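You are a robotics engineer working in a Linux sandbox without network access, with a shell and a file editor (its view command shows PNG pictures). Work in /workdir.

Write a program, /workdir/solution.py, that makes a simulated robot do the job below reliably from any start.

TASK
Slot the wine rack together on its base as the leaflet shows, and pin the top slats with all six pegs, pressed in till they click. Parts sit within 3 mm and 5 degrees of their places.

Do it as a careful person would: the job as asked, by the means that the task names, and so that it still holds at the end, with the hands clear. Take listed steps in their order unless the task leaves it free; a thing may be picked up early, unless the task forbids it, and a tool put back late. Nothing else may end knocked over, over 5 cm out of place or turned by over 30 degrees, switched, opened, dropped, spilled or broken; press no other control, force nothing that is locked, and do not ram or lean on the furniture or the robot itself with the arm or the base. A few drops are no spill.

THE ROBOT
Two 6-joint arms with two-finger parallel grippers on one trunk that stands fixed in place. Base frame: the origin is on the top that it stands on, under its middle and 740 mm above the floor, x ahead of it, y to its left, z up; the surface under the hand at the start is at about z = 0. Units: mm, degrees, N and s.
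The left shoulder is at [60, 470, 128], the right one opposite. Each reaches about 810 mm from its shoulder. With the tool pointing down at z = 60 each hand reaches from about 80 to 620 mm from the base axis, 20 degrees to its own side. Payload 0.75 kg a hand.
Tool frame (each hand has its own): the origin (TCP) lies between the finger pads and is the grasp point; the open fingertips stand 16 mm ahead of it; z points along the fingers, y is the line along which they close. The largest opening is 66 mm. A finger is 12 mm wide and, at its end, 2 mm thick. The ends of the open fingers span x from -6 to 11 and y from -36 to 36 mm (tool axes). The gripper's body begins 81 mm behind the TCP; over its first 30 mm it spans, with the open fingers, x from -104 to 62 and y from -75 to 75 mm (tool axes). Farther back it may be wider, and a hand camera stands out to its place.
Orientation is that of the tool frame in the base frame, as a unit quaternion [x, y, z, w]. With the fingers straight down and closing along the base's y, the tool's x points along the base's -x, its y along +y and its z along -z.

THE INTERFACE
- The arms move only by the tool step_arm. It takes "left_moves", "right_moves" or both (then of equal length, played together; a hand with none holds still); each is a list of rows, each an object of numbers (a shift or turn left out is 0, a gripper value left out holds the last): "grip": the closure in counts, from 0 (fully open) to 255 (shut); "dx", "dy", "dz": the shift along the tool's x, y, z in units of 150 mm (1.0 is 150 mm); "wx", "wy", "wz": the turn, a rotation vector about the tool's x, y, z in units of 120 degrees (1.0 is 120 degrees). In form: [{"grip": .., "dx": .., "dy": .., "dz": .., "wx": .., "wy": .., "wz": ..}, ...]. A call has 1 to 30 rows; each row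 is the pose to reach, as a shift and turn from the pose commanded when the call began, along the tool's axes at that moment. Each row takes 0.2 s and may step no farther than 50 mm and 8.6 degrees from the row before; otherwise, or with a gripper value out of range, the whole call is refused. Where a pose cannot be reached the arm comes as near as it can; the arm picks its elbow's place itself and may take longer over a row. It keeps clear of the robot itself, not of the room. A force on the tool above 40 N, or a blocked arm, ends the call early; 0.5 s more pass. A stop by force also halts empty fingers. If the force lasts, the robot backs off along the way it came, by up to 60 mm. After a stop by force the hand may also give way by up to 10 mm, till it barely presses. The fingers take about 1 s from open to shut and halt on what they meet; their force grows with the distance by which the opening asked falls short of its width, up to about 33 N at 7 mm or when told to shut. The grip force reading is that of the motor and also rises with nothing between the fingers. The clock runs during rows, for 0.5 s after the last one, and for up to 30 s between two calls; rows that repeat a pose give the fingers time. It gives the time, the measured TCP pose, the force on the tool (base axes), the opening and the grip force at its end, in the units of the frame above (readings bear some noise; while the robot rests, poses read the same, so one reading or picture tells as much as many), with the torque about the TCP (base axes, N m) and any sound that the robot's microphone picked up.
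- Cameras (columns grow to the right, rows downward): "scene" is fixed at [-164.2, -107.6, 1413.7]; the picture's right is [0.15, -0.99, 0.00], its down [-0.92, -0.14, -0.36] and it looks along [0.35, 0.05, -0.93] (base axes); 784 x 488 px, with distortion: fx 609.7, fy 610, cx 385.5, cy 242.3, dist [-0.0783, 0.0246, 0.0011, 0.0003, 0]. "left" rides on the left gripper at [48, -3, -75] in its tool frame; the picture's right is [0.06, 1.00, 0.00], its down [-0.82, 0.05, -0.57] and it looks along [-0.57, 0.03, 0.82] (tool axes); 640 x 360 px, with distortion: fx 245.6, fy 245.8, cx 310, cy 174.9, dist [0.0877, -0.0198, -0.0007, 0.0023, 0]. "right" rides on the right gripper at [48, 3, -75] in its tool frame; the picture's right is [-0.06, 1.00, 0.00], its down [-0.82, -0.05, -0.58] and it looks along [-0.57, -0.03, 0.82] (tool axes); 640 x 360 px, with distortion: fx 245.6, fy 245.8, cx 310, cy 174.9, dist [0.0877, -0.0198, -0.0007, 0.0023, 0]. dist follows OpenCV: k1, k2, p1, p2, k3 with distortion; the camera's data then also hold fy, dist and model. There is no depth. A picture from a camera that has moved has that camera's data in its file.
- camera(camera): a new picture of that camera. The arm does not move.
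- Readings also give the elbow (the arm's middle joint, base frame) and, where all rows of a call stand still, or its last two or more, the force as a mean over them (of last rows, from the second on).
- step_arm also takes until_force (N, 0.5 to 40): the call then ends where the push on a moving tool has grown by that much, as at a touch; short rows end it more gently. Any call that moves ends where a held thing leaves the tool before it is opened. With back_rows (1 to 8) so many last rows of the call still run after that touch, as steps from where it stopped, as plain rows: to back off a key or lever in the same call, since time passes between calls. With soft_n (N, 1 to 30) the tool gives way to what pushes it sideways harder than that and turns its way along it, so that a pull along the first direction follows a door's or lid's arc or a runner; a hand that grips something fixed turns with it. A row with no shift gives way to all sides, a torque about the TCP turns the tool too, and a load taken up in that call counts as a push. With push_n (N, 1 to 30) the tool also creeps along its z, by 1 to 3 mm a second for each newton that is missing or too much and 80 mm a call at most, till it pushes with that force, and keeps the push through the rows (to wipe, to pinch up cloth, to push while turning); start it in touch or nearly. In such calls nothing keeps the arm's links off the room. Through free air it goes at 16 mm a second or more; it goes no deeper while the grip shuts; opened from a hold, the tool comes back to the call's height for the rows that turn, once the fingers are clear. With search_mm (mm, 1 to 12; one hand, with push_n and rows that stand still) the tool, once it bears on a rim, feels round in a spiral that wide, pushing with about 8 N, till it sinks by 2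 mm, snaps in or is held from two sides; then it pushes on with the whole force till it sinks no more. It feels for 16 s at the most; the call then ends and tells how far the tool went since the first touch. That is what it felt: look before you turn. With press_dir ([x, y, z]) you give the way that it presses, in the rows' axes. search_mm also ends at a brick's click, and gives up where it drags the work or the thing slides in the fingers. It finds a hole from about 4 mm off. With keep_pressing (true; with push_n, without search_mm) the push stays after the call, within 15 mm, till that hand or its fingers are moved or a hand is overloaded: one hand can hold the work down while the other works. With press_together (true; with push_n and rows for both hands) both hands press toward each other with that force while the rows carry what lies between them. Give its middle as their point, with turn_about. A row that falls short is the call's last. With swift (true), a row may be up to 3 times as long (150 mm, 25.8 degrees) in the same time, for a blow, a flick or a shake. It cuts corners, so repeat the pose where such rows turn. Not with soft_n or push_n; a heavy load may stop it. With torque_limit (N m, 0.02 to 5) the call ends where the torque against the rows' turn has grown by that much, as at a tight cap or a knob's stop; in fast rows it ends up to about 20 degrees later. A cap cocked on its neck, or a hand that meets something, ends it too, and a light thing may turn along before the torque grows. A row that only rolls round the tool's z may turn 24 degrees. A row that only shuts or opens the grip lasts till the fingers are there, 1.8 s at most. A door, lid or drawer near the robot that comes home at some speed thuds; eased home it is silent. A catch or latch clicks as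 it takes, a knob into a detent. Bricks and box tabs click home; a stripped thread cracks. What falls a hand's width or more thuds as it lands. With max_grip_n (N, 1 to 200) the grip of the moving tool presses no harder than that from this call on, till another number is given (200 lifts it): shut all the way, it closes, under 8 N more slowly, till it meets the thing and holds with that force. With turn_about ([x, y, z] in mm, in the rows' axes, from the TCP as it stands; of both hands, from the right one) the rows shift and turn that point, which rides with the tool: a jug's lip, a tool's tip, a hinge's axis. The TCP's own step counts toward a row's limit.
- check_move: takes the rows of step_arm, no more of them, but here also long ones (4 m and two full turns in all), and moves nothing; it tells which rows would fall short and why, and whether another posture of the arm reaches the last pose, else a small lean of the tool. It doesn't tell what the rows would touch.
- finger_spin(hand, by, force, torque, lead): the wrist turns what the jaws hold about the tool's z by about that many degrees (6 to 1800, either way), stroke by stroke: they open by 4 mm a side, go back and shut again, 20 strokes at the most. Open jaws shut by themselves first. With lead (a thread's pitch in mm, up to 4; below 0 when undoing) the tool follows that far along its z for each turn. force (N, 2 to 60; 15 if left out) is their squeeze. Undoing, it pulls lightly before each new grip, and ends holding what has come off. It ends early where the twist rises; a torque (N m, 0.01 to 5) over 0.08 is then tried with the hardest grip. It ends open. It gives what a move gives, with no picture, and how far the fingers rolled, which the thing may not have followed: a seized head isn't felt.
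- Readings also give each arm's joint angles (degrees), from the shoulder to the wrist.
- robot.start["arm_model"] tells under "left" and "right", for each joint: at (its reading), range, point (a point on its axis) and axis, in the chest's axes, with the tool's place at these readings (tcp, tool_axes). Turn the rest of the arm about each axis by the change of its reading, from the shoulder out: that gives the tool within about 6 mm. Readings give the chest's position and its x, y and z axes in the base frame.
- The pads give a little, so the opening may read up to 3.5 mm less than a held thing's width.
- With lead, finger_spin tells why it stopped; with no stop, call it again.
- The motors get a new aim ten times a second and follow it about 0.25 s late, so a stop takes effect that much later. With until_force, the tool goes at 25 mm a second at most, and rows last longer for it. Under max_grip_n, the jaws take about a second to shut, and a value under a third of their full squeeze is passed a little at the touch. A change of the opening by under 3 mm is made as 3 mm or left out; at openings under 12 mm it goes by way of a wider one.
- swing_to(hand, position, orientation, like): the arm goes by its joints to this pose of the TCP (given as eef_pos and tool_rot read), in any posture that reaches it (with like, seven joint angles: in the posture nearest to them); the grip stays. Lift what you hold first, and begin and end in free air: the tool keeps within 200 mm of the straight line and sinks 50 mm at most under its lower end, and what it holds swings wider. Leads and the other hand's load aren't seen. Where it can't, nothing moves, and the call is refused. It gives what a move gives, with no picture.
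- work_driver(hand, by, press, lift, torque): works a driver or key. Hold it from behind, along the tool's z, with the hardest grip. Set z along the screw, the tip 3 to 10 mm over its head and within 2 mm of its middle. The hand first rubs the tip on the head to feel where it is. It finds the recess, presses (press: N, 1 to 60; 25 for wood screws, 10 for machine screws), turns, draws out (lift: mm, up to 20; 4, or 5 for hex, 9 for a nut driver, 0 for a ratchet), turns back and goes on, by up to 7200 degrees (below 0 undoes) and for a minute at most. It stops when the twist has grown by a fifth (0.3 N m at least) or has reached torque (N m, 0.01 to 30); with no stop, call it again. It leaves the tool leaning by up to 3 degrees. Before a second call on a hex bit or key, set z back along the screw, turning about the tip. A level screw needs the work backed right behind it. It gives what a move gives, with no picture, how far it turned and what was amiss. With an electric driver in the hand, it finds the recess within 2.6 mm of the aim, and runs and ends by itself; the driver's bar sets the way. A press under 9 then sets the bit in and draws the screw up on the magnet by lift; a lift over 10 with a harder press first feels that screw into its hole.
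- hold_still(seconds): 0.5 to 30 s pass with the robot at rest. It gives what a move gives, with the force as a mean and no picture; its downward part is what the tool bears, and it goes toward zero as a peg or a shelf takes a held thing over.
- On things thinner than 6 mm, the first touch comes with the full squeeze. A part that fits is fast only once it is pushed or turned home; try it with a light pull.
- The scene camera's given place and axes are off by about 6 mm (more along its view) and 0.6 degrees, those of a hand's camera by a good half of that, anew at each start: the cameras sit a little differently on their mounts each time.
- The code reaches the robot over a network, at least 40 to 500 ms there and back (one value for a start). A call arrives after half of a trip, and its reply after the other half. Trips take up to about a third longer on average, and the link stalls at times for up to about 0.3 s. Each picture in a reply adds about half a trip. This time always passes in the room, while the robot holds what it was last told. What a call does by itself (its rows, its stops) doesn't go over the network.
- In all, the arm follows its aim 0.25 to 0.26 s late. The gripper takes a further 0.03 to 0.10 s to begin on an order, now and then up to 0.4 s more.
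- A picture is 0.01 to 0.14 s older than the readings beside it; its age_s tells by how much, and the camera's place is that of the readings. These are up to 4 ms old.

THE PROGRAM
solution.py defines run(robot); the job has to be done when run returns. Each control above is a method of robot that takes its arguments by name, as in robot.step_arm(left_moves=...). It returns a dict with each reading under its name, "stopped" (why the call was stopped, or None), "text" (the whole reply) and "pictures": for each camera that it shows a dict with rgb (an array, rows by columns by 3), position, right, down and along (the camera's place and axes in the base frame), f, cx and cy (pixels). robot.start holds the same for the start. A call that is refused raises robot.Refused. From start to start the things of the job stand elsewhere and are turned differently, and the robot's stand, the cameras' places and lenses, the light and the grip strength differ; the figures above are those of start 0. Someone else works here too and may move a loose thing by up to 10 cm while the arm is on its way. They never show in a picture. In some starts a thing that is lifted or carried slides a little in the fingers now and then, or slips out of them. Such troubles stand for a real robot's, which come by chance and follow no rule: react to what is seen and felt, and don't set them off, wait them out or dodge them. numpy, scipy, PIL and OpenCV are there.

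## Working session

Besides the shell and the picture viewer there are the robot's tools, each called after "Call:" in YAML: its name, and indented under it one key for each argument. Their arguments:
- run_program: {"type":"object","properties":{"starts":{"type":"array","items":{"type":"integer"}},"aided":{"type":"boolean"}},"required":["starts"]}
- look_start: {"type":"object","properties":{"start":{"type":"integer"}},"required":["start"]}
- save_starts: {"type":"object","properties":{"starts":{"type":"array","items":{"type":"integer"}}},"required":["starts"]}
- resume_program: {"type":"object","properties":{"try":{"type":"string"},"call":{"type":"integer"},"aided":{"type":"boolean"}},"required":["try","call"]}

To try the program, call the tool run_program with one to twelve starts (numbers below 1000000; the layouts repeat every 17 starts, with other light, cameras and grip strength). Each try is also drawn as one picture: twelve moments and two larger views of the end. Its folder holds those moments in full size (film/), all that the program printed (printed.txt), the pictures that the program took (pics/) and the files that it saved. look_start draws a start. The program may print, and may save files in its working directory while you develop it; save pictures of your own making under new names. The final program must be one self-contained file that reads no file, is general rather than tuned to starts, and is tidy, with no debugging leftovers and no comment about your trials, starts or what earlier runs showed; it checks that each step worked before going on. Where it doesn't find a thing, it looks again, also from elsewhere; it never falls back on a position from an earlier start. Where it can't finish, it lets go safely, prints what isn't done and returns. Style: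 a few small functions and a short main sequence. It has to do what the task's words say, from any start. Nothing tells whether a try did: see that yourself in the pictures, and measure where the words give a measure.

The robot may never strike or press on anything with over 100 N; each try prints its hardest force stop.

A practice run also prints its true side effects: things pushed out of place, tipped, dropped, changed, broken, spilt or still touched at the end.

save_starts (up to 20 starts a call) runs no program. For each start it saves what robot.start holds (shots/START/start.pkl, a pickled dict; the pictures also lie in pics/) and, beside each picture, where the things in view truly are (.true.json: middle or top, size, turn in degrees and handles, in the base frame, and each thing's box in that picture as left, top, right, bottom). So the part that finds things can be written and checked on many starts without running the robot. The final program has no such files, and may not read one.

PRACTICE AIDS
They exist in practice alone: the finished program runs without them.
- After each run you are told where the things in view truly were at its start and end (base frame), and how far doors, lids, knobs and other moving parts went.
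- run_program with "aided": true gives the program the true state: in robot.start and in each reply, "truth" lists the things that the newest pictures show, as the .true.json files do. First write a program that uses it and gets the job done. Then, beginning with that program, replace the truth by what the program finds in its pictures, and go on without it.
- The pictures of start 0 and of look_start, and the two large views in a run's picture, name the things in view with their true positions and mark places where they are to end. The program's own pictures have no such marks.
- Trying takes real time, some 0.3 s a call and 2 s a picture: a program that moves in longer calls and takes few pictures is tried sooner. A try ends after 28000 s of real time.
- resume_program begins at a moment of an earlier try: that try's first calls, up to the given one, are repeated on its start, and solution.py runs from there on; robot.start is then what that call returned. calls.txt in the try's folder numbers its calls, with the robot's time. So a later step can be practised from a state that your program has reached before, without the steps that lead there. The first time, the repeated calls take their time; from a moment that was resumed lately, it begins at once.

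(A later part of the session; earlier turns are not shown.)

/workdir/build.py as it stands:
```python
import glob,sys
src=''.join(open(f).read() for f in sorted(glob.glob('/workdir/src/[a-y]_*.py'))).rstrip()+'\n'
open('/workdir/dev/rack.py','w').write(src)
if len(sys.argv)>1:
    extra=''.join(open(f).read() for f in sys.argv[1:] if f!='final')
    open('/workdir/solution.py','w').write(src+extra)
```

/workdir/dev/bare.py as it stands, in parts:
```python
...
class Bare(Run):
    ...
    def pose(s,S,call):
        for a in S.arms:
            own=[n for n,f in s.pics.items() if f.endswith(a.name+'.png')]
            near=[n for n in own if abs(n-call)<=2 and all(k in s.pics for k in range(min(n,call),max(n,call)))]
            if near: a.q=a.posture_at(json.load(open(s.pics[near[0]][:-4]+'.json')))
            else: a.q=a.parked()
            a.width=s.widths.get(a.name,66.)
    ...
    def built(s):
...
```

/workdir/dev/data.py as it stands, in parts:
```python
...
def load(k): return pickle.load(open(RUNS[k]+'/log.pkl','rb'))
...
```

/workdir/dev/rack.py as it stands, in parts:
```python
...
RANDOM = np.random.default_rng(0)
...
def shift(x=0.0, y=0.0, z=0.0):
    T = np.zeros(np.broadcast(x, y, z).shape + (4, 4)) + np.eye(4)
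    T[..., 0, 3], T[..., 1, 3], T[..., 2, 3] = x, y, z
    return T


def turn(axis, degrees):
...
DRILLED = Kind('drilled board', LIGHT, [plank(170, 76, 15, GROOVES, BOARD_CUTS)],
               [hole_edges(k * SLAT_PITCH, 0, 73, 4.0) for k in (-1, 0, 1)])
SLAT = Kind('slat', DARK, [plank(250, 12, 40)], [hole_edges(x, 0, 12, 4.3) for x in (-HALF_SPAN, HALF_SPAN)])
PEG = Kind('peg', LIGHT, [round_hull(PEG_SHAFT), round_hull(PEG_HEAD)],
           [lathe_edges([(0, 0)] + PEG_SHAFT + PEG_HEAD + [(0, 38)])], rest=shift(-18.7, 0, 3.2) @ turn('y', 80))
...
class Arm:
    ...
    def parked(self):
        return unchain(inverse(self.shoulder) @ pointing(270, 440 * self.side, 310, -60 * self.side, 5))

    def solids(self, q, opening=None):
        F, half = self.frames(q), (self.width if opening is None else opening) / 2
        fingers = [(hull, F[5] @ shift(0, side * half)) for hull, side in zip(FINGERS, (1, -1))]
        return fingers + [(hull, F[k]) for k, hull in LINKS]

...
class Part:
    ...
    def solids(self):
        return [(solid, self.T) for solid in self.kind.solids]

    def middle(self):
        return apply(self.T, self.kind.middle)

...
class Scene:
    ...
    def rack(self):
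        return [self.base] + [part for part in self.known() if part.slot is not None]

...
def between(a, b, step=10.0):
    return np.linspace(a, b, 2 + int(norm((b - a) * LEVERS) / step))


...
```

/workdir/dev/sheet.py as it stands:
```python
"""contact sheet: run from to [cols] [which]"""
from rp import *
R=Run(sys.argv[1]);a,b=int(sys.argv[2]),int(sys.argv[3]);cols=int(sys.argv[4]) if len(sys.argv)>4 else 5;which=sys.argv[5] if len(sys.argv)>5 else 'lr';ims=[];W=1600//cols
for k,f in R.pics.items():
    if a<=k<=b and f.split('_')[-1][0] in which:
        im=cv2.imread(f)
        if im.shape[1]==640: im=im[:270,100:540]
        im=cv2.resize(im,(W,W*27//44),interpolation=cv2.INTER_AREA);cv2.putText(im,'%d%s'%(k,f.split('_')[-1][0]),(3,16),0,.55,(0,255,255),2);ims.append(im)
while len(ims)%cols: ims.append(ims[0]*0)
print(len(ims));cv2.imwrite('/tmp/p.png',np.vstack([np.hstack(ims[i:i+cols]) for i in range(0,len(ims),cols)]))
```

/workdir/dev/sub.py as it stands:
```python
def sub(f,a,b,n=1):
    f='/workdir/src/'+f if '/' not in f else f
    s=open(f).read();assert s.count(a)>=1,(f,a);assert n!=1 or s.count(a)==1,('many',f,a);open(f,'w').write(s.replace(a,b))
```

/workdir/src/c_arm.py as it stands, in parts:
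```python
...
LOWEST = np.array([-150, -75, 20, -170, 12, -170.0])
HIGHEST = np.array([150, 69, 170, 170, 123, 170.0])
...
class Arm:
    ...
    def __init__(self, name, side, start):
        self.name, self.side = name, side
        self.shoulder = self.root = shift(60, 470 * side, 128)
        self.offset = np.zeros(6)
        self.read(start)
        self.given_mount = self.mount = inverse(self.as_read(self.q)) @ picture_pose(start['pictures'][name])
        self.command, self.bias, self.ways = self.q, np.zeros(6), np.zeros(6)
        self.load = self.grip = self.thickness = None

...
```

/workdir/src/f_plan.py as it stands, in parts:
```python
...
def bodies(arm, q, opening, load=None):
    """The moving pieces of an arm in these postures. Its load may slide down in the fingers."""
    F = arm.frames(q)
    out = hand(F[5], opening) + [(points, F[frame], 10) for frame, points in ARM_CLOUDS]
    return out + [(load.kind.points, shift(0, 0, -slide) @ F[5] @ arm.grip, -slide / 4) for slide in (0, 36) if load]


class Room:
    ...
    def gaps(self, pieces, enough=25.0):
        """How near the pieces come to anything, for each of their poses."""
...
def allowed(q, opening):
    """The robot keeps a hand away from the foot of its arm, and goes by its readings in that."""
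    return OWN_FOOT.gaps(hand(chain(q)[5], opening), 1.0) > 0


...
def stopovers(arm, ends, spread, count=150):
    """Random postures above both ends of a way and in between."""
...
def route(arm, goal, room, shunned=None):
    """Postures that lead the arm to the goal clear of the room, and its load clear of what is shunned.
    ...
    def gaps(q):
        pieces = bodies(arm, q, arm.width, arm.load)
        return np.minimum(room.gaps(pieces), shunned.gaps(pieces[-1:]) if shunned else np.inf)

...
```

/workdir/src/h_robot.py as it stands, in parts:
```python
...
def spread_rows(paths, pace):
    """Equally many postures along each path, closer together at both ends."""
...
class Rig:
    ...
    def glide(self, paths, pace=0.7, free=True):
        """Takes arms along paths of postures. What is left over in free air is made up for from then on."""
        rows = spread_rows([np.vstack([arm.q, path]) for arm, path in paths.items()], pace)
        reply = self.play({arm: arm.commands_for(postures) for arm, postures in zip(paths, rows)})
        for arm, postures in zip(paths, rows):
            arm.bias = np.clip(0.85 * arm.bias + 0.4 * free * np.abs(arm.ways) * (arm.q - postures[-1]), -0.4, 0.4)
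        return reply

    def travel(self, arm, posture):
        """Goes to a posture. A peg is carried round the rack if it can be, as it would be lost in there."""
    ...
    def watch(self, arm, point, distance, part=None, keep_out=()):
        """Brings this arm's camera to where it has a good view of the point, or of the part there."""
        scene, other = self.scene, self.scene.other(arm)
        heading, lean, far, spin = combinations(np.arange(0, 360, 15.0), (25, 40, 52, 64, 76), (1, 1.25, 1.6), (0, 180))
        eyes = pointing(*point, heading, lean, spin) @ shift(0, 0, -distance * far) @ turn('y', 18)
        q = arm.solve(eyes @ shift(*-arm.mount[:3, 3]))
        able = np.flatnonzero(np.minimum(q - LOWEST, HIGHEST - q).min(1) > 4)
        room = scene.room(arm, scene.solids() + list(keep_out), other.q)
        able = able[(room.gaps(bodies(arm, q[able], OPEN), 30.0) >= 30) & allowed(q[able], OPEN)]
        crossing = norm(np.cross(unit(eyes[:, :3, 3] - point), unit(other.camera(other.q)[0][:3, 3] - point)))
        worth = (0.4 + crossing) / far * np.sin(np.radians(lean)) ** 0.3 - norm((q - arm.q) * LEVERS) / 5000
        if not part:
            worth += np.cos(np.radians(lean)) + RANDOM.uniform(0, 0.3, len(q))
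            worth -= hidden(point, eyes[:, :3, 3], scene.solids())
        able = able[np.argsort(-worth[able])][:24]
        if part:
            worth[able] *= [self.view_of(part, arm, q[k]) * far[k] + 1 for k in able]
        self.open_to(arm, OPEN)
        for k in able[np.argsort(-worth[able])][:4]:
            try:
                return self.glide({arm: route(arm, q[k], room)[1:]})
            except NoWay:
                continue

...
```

View /workdir/runs/049_start164/film.png

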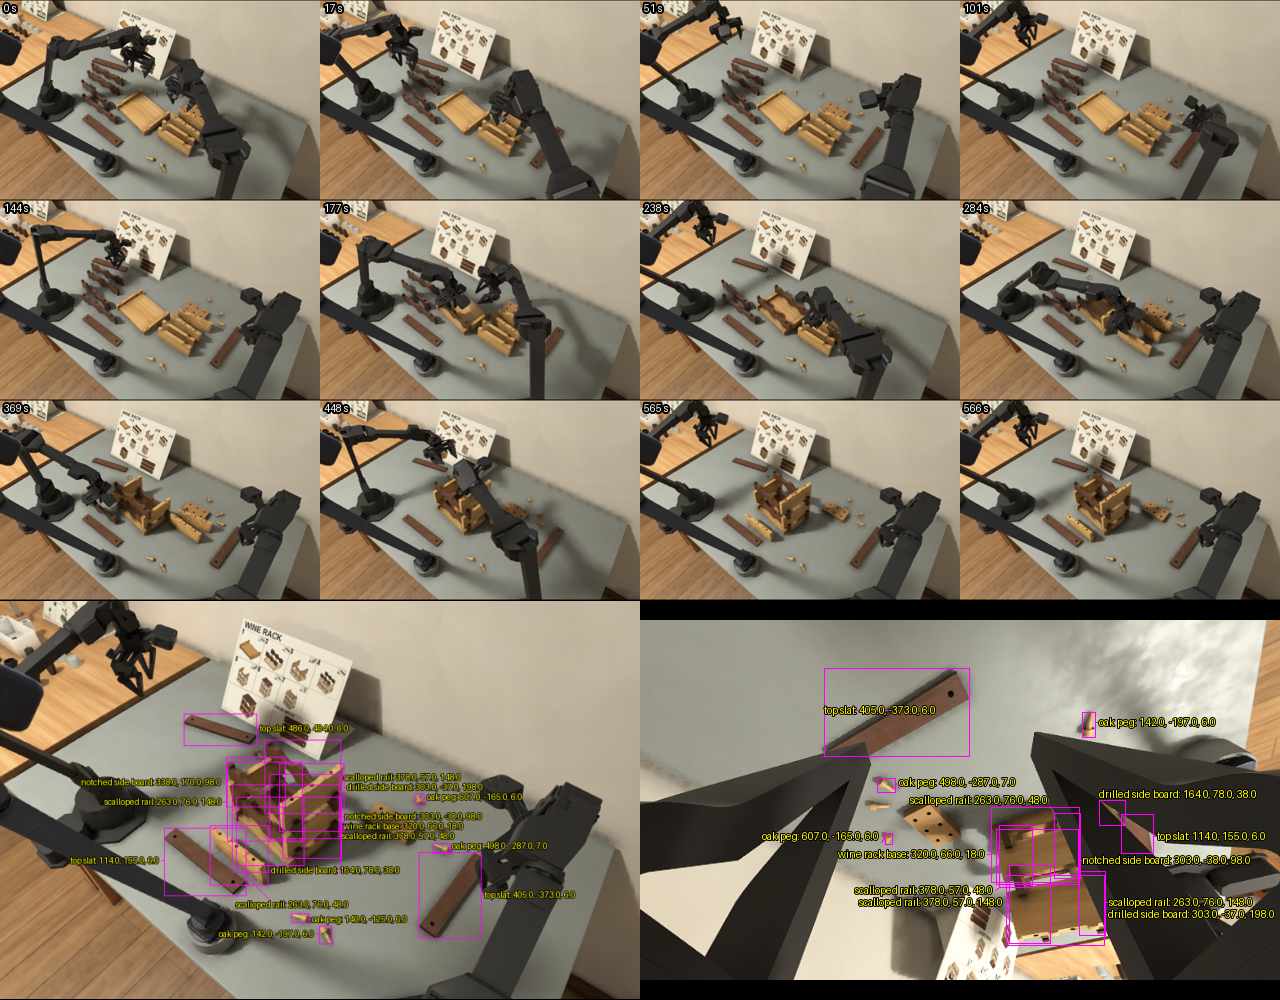

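View /workdir/runs/049_start171/film.png

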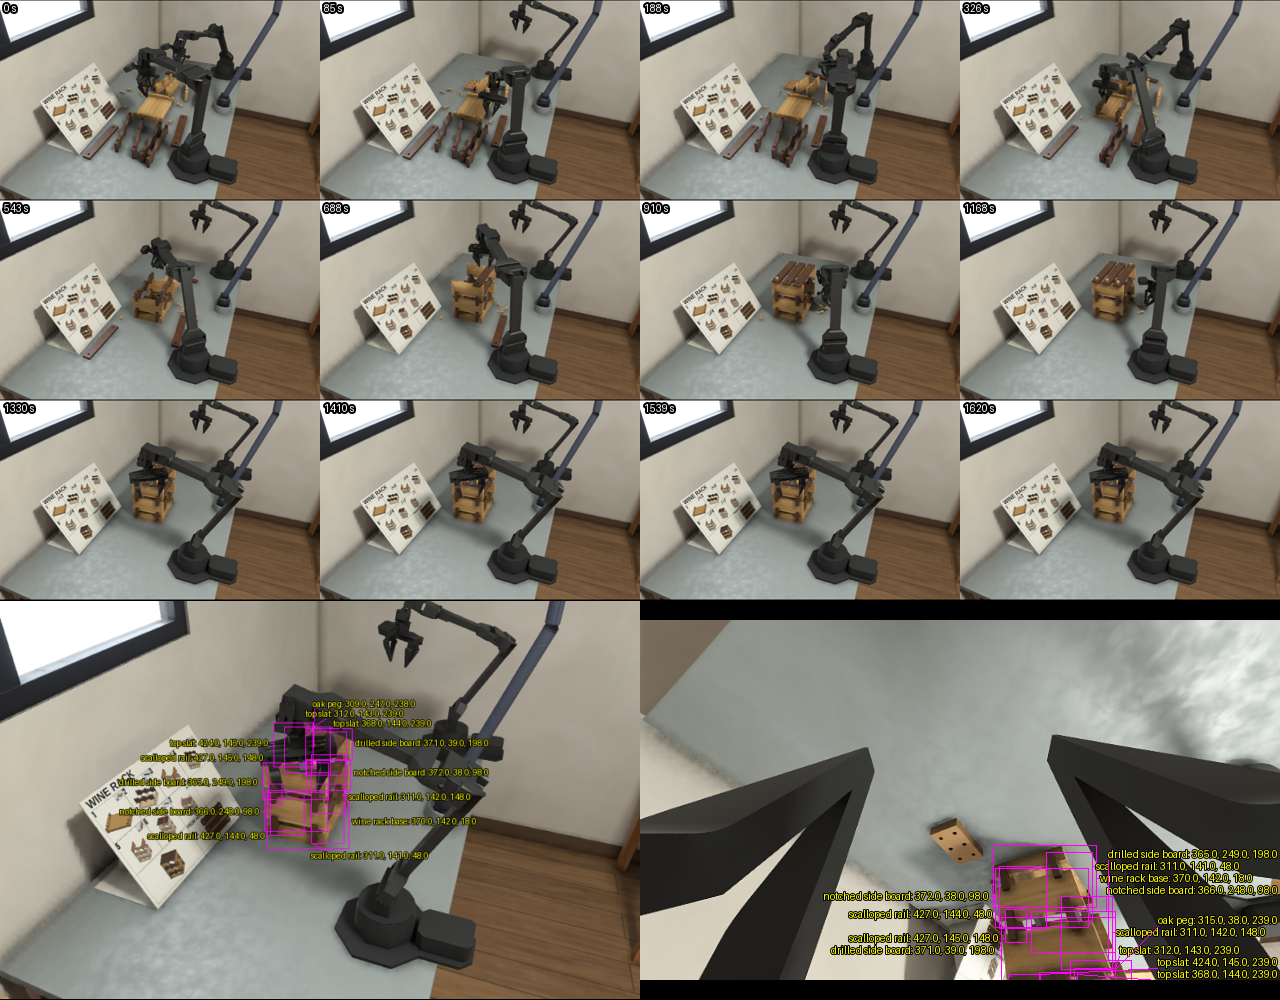

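```bash
cd /workdir; sed -n 88,152p src/f_plan.py; cd dev; cat > t85.py <<'E'
from bare import *
import time
r=Bare('049_start164');S=r.built();L,R=S.arms
for p in S.parts:
    if p.kind is SLAT: p.T=None;p.slot=None
    if p.kind is PEG: p.T=None
D=[p for p in S.parts if p.kind is DRILLED]
far=max(D,key=lambda p:p.middle()[1]);far.slot=None;far.T=shift(164,78,0)@turn('z',-92)
r.pose(S,296);print(L.q,L.pose()[:3,3],L.pose()[:3,2],R.pose()[:3,3]);R.q=R.parked()
room=S.room(L,S.solids(),R.q);print(room.gaps(bodies(L,L.q[None],66.),40.),allowed(L.q[None],66.),L.parked())
for i in range(3):
    t=time.time()
    try: print(len(route(L,L.parked(),room)),time.time()-t)
    except NoWay as e: print(e,time.time()-t)
E
timeout 150 python3 t85.py; python3 sheet.py 049_start164 284 329 4
```

```text
        near = np.clip(way[-1] + 20 * unit(RANDOM.normal(size=(50, 6))) / LEVERS, LOWEST, HIGHEST)
        moved = arm.frames(near)[5][:, :3, 3] - arm.frames(start)[5][:3, 3]
        way.append(near[np.argmax(gaps(near) + 0.12 * norm(moved) + 0.06 * moved[:, 2])])
    return np.array(way[1:])


def shortest_way(nodes, passable):
    """Indices that lead from node 0 to node 1, trying each link only when it is wanted."""
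    lengths, checked = norm((nodes[:, None] - nodes) * LEVERS) + 1, set()
    lengths[lengths > np.sort(lengths, 1)[:, :20].max(1, keepdims=True)] = np.inf
    for _ in range(150):
        before, way = dijkstra(lengths, directed=False, indices=1, return_predecessors=True)[1], [0]
        while before[way[-1]] >= 0:
            way.append(before[way[-1]])
        blocked = [link for link in zip(way, way[1:]) if link not in checked and not passable(*nodes[list(link)])]
        checked.update(zip(way, way[1:]))
        if not blocked:
            return way[:len(way) * (len(way) > 1)]
        for a, b in blocked:
            lengths[a, b] = lengths[b, a] = np.inf


def cut_corners(way, passable):
    kept = [0]
    while kept[-1] < len(way) - 1:
        kept.append(next(k for k in range(len(way) - 1, kept[-1], -1)
                         if k == kept[-1] + 1 or passable(way[kept[-1]], way[k])))
    return way[kept]


def route(arm, goal, room, shunned=None):
    """Postures that lead the arm to the goal clear of the room, and its load clear of what is shunned.
    Less room is asked for near the two ends and near the ways out from them."""
    ends = np.array([arm.q, goal])

    def gaps(q):
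        pieces = bodies(arm, q, arm.width, arm.load)
        return np.minimum(room.gaps(pieces), shunned.gaps(pieces[-1:]) if shunned else np.inf)

    def clear(q):
        away = norm((q[:, None] - tight) * LEVERS)
        wanted = np.minimum(0.7 * np.maximum(tight_gaps, 0) + 0.06 * away, tight_gaps + 0.4 * away).min(1)
        return (gaps(q) >= wanted.clip(max=21) - 1) & (allowed(q, arm.width) | (away[:, :2].min(1) < 25))

    def passable(a, b):
        return clear(between(a, b)).all()

    if np.isnan(goal).any():
        raise NoWay('out of reach of the %s arm' % arm.name)
    tight, tight_gaps, outlets = ends, gaps(ends), ends
    if tight_gaps[1] < -2:
        raise NoWay('no room for the %s arm' % arm.name)
    if passable(*ends):
        return ends
    for spread in (0.7, 1.0, 1.0, 1.5, 2.0):
        q = stopovers(arm, outlets, spread)
        nodes = np.vstack([tight, q[clear(q)]])
        way = shortest_way(nodes, passable)
        if way:
            return cut_corners(nodes[way], passable)
        exits = np.array([way_out(arm, end, gaps) for end in ends])
        outlets, exits = exits[:, -1], exits.reshape(-1, 6)
        tight = np.vstack([ends, exits[gaps(exits) > min(4, gaps(ends).min())]])
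        tight_gaps = gaps(tight)
    raise NoWay('no way for the %s arm' % arm.name)
[-139.8   15.1  131.6   65.    95.8   34.9] [ -6.  177.3 125. ] [ 0.9 -0.5 -0.1] [167.6  83.8  99.2]
[33.5] [ True] [ -4.2 -27.5 100.6  -4.3 104.   54.6]
no way for the left arm 1.3101387023925781
no way for the left arm 1.063415288925171
no way for the left arm 1.6343417167663574
8
```

View /tmp/p.png

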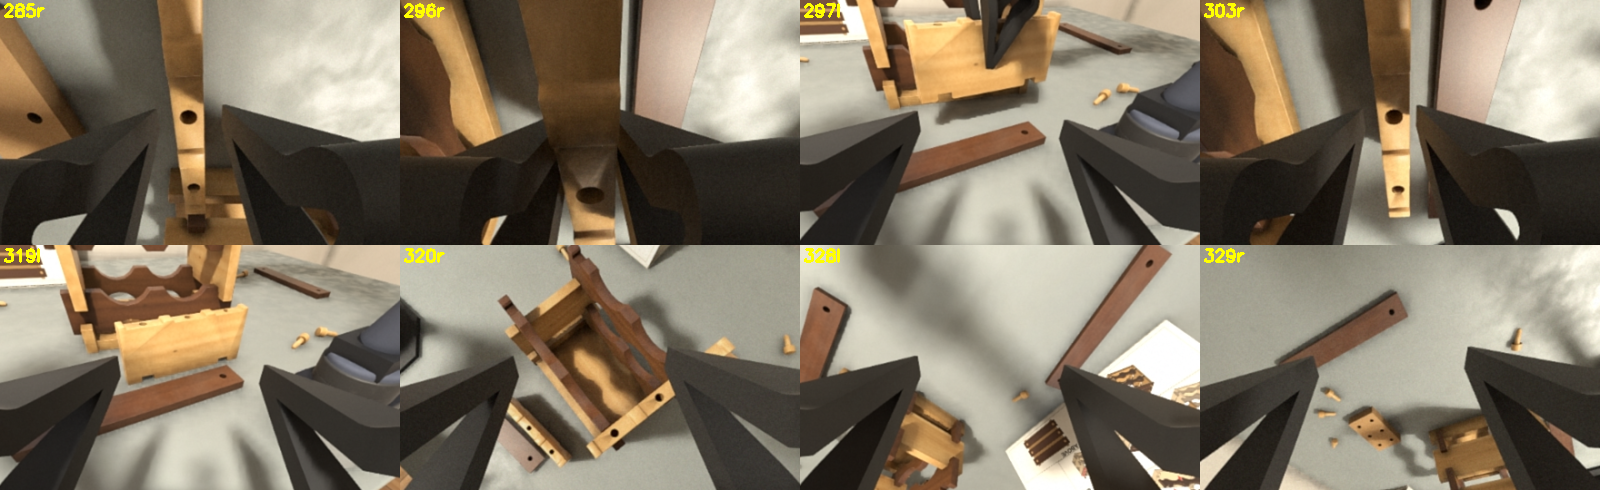

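```bash
cd /workdir; grep -n "^def stopovers" -A18 src/f_plan.py; grep -n "^def allowed" -A12 src/f_plan.py; cd dev; sed -i '/^for i in range(3):/,$d' t85.py; cat >> t85.py <<'E'
import rack
q0=L.q.copy();P=L.parked()
def trial(what,a,b,n=4):
    out=[];t=time.time();way=None
    for i in range(n):
        L.q=a
        try: way=route(L,b,room);out.append(len(way))
        except NoWay as e: out.append(0)
    print(what,out,'%.1f'%((time.time()-t)/n));return way
trial('out',q0,P);w=trial('in',P,q0);print(w)
old=rack.stopovers
def more(arm,ends,spread):
    q=old(arm,ends,spread)
    return np.vstack([q,np.where(RANDOM.random((150,6))<.5,*ends)])
rack.stopovers=more
w=trial('mixed out',q0,P,6);print(w)
print(room.gaps(bodies(L,between(q0,P),66.),40.),allowed(between(q0,P),66.))
E
timeout 100 python3 t85.py
```

```text
72:def stopovers(arm, ends, spread, count=150):
73-    """Random postures above both ends of a way and in between."""
74-    far = RANDOM.uniform(0, 1, (count, 1, 1))
75-    moves = far * (RANDOM.normal(0, 45 * spread, (count, 2, 3)) + [0, 0, 220])
76-    backed = arm.frames(ends)[5] @ shift(0, 0, -100 * far[..., 0] * RANDOM.uniform(0, 1, (count, 2)))
77-    above = arm.solve(shift(*np.moveaxis(moves, -1, 0)) @ backed)
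78-    first, last = np.where(np.isnan(above), ends, above).swapaxes(0, 1)
79-    q = (first + RANDOM.uniform(-0.1, 1.1, (3, count, 1)) * (last - first)).reshape(-1, 6)
80-    q = np.vstack([*above, q + spread * RANDOM.normal([0, -12, -8, 0, 0, 0], [6, 14, 14, 8, 12, 15], q.shape)])
81-    return q[np.all((q > LOWEST) & (q < HIGHEST), 1)]
82-
83-
84-def way_out(arm, start, gaps):
85-    """Postures that lead from the start, by short steps, up and away to where there is more room."""
86-    way = [start]
87-    for _ in range(20):
88-        near = np.clip(way[-1] + 20 * unit(RANDOM.normal(size=(50, 6))) / LEVERS, LOWEST, HIGHEST)
89-        moved = arm.frames(near)[5][:, :3, 3] - arm.frames(start)[5][:3, 3]
90-        way.append(near[np.argmax(gaps(near) + 0.12 * norm(moved) + 0.06 * moved[:, 2])])
63:def allowed(q, opening):
64-    """The robot keeps a hand away from the foot of its arm, and goes by its readings in that."""
65-    return OWN_FOOT.gaps(hand(chain(q)[5], opening), 1.0) > 0
66-
67-
68-def between(a, b, step=10.0):
69-    return np.linspace(a, b, 2 + int(norm((b - a) * LEVERS) / step))
70-
71-
72-def stopovers(arm, ends, spread, count=150):
73-    """Random postures above both ends of a way and in between."""
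74-    far = RANDOM.uniform(0, 1, (count, 1, 1))
75-    moves = far * (RANDOM.normal(0, 45 * spread, (count, 2, 3)) + [0, 0, 220])
[-139.8   15.1  131.6   65.    95.8   34.9] [ -6.  177.3 125. ] [ 0.9 -0.5 -0.1] [167.6  83.8  99.2]
[33.5] [ True] [ -4.2 -27.5 100.6  -4.3 104.   54.6]
out [5, 4, 0, 4] 0.9
in [0, 0, 5, 3] 1.2
[[  -4.2  -27.5  100.6   -4.3  104.    54.6]
 [-105.6  -23.   161.9   75.9   69.4   10.2]
 [-139.8   15.1  131.6   65.    95.8   34.9]]
mixed out [6, 4, 5, 4, 0, 0] 1.2
[[-139.8   15.1  131.6   65.    95.8   34.9]
 [-149.6  -41.6  123.4  -57.1  110.4   56.3]
 [-102.2  -37.5   95.5   40.3  110.9   73.8]
 [  -4.2  -27.5  100.6   -4.3  104.    54.6]]
[ 33.5  34.9  36.3  36.3  34.7  33.1  31.5  29.8  27.5  25.1  22.7  20.2  17.   13.6  10.2   7.    3.8   0.7  -2.3  -5.2  -2.   -4.5  -7.   -9.5 -12.  -14.5 -17.  -19.5 -22.1 -24.6 -27.1 -29.6 -32.2
 -34.7 -37.2 -39.8 -42.3 -44.8 -43.1 -38.2 -40.8 -36.7 -31.4 -26.1 -27.1 -22.9 -25.5 -28.1 -30.7 -27.5 -22.9 -20.4 -15.6 -10.3  -5.    0.4   5.6   9.4  13.3  17.3  21.3  25.2  29.2  33.1  37.1  37.8
  36.3  37.5  36.4  34.2  32.3  29.8  29.1  31.   34.2  36.4  38.9  40.   40.   40.   40.   40.   40.   40.   40.   40.   40.   40.   40.   40.   40.   40.   40.   40.   40.   40.   40.   40.   40.
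  40.   40.   40.   40.   40.   40.   40.   40.   40.   40.   40.   40.   40.   40.   40.   40.   40.   40.   40.   40.   40.   40.   40.   40.   40.   40.   40.   40.   40.   40.   40.   40.   40.
  40.   40.   40.   40.   40.   40.   40.   40.   40.   40.   40.   40.   40.   40.   40.   40.   40. ] [ True  True  True  True  True  True  True  True  True  True  True  True  True  True  True  True  True  True  True  True  True  True  True  True  True  True  True  True  True  True  True  True  True
  True  True  True  True  True  True  True  True  True  True  True  True  True  True  True  True  True  True  True  True  True  True  True  True  True  True  True  True  True  True  True  True  True
  True  True  True  True  True  True  True  True  True  True  True  True  True  True  True  True  True  True  True  True  True  True  True  True  True  True  True  True  True  True  True  True  True
  True  True  True  True  True  True  True  True  True  True  True  True  True  True  True  True  True  True  True  True  True  True  True  True  True  True  True  True  True  True  True  True  True
  True  True  True  True  True  True  True  True  True  True  True  True  True  True  True  True  True]
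```

```bash
cd /workdir; ./e <<'E'
from sub import sub
sub('f_plan.py','''    Less room is asked for near the two ends and near the ways out from them."""''','''    Less room is asked for near the two ends and near the ways out from them.
    Where the way is hard to find, the arm's last long move serves as a guide."""''')
sub('f_plan.py','''    for spread in (0.7, 1.0, 1.0, 1.5, 2.0):
        q = stopovers(arm, outlets, spread)
''','''    for spread in (0.7, 1.0, 1.0, 1.5, 2.0, 1.5):
        q = np.vstack([stopovers(arm, outlets, spread), *arm.trail * (spread > 1)])
''')
sub('c_arm.py','''        self.command, self.bias, self.ways = self.q, np.zeros(6), np.zeros(6)
''','''        self.command, self.bias, self.ways, self.trail = self.q, np.zeros(6), np.zeros(6), []
''')
sub('h_robot.py','''(arm.q - postures[-1]), -0.4, 0.4)
''','''(arm.q - postures[-1]), -0.4, 0.4)
            if np.ptp(postures[:, 0]) > 20:
                arm.trail = list(postures)
''')
sub('h_robot.py','''        able = np.flatnonzero(np.minimum(q - LOWEST, HIGHEST - q).min(1) > 4)
''','''        able = np.flatnonzero((np.minimum(q - LOWEST, HIGHEST - q).min(1) > 4) & (np.abs(q[:, 0]) < 120))
''')
E
cd dev; sed -i '/^trial(.out/,$d' t85.py; cat >> t85.py <<'E'
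trial('no trail',q0,P,5)
w=trial('in',P,q0,4);L.trail=list(spread_rows([w],.7)[0]);print(len(L.trail))
trial('trail',q0,P,8)
import glob
a=[]
for f in sorted(glob.glob('/workdir/runs/039_*/data.pkl')):
    D=pickle.load(open(f,'rb'));a.append(max(abs(x['q'][0]) for d in D[45:] for x in d['arms']))
print(np.array(a))
E
timeout 100 python3 t85.py
```

```text
[-139.8   15.1  131.6   65.    95.8   34.9] [ -6.  177.3 125. ] [ 0.9 -0.5 -0.1] [167.6  83.8  99.2]
[33.5] [ True] [ -4.2 -27.5 100.6  -4.3 104.   54.6]
no trail [5, 4, 0, 6, 6] 1.1
in [0, 4, 5, 0] 1.2
41
trail [5, 5, 5, 5, 5, 5, 5, 5] 1.1
[ 92.1  86.9  85.1  81.9  81.5  90.1 128.4  85.2  88.1  80.2  85.8 137.5]
```

```bash
cd /workdir; python3 build.py final; awk 'length>120{print FILENAME": "FNR}' solution.py; python3 -c "import solution; print('ok')"; diff bak/solution_049.py solution.py; cp solution.py bak/solution_050.py; cp -r src bak/src_050
```

```text
ok
347c347
<         self.command, self.bias, self.ways = self.q, np.zeros(6), np.zeros(6)
---
>         self.command, self.bias, self.ways, self.trail = self.q, np.zeros(6), np.zeros(6), []
1305c1305,1306
<     Less room is asked for near the two ends and near the ways out from them."""
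---
>     Less room is asked for near the two ends and near the ways out from them.
>     Where the way is hard to find, the arm's last long move serves as a guide."""
1327,1328c1328,1329
<     for spread in (0.7, 1.0, 1.0, 1.5, 2.0):
<         q = stopovers(arm, outlets, spread)
---
>     for spread in (0.7, 1.0, 1.0, 1.5, 2.0, 1.5):
>         q = np.vstack([stopovers(arm, outlets, spread), *arm.trail * (spread > 1)])
1806a1808,1809
>             if np.ptp(postures[:, 0]) > 20:
>                 arm.trail = list(postures)
1893c1896
<         able = np.flatnonzero(np.minimum(q - LOWEST, HIGHEST - q).min(1) > 4)
---
>         able = np.flatnonzero((np.minimum(q - LOWEST, HIGHEST - q).min(1) > 4) & (np.abs(q[:, 0]) < 120))
```

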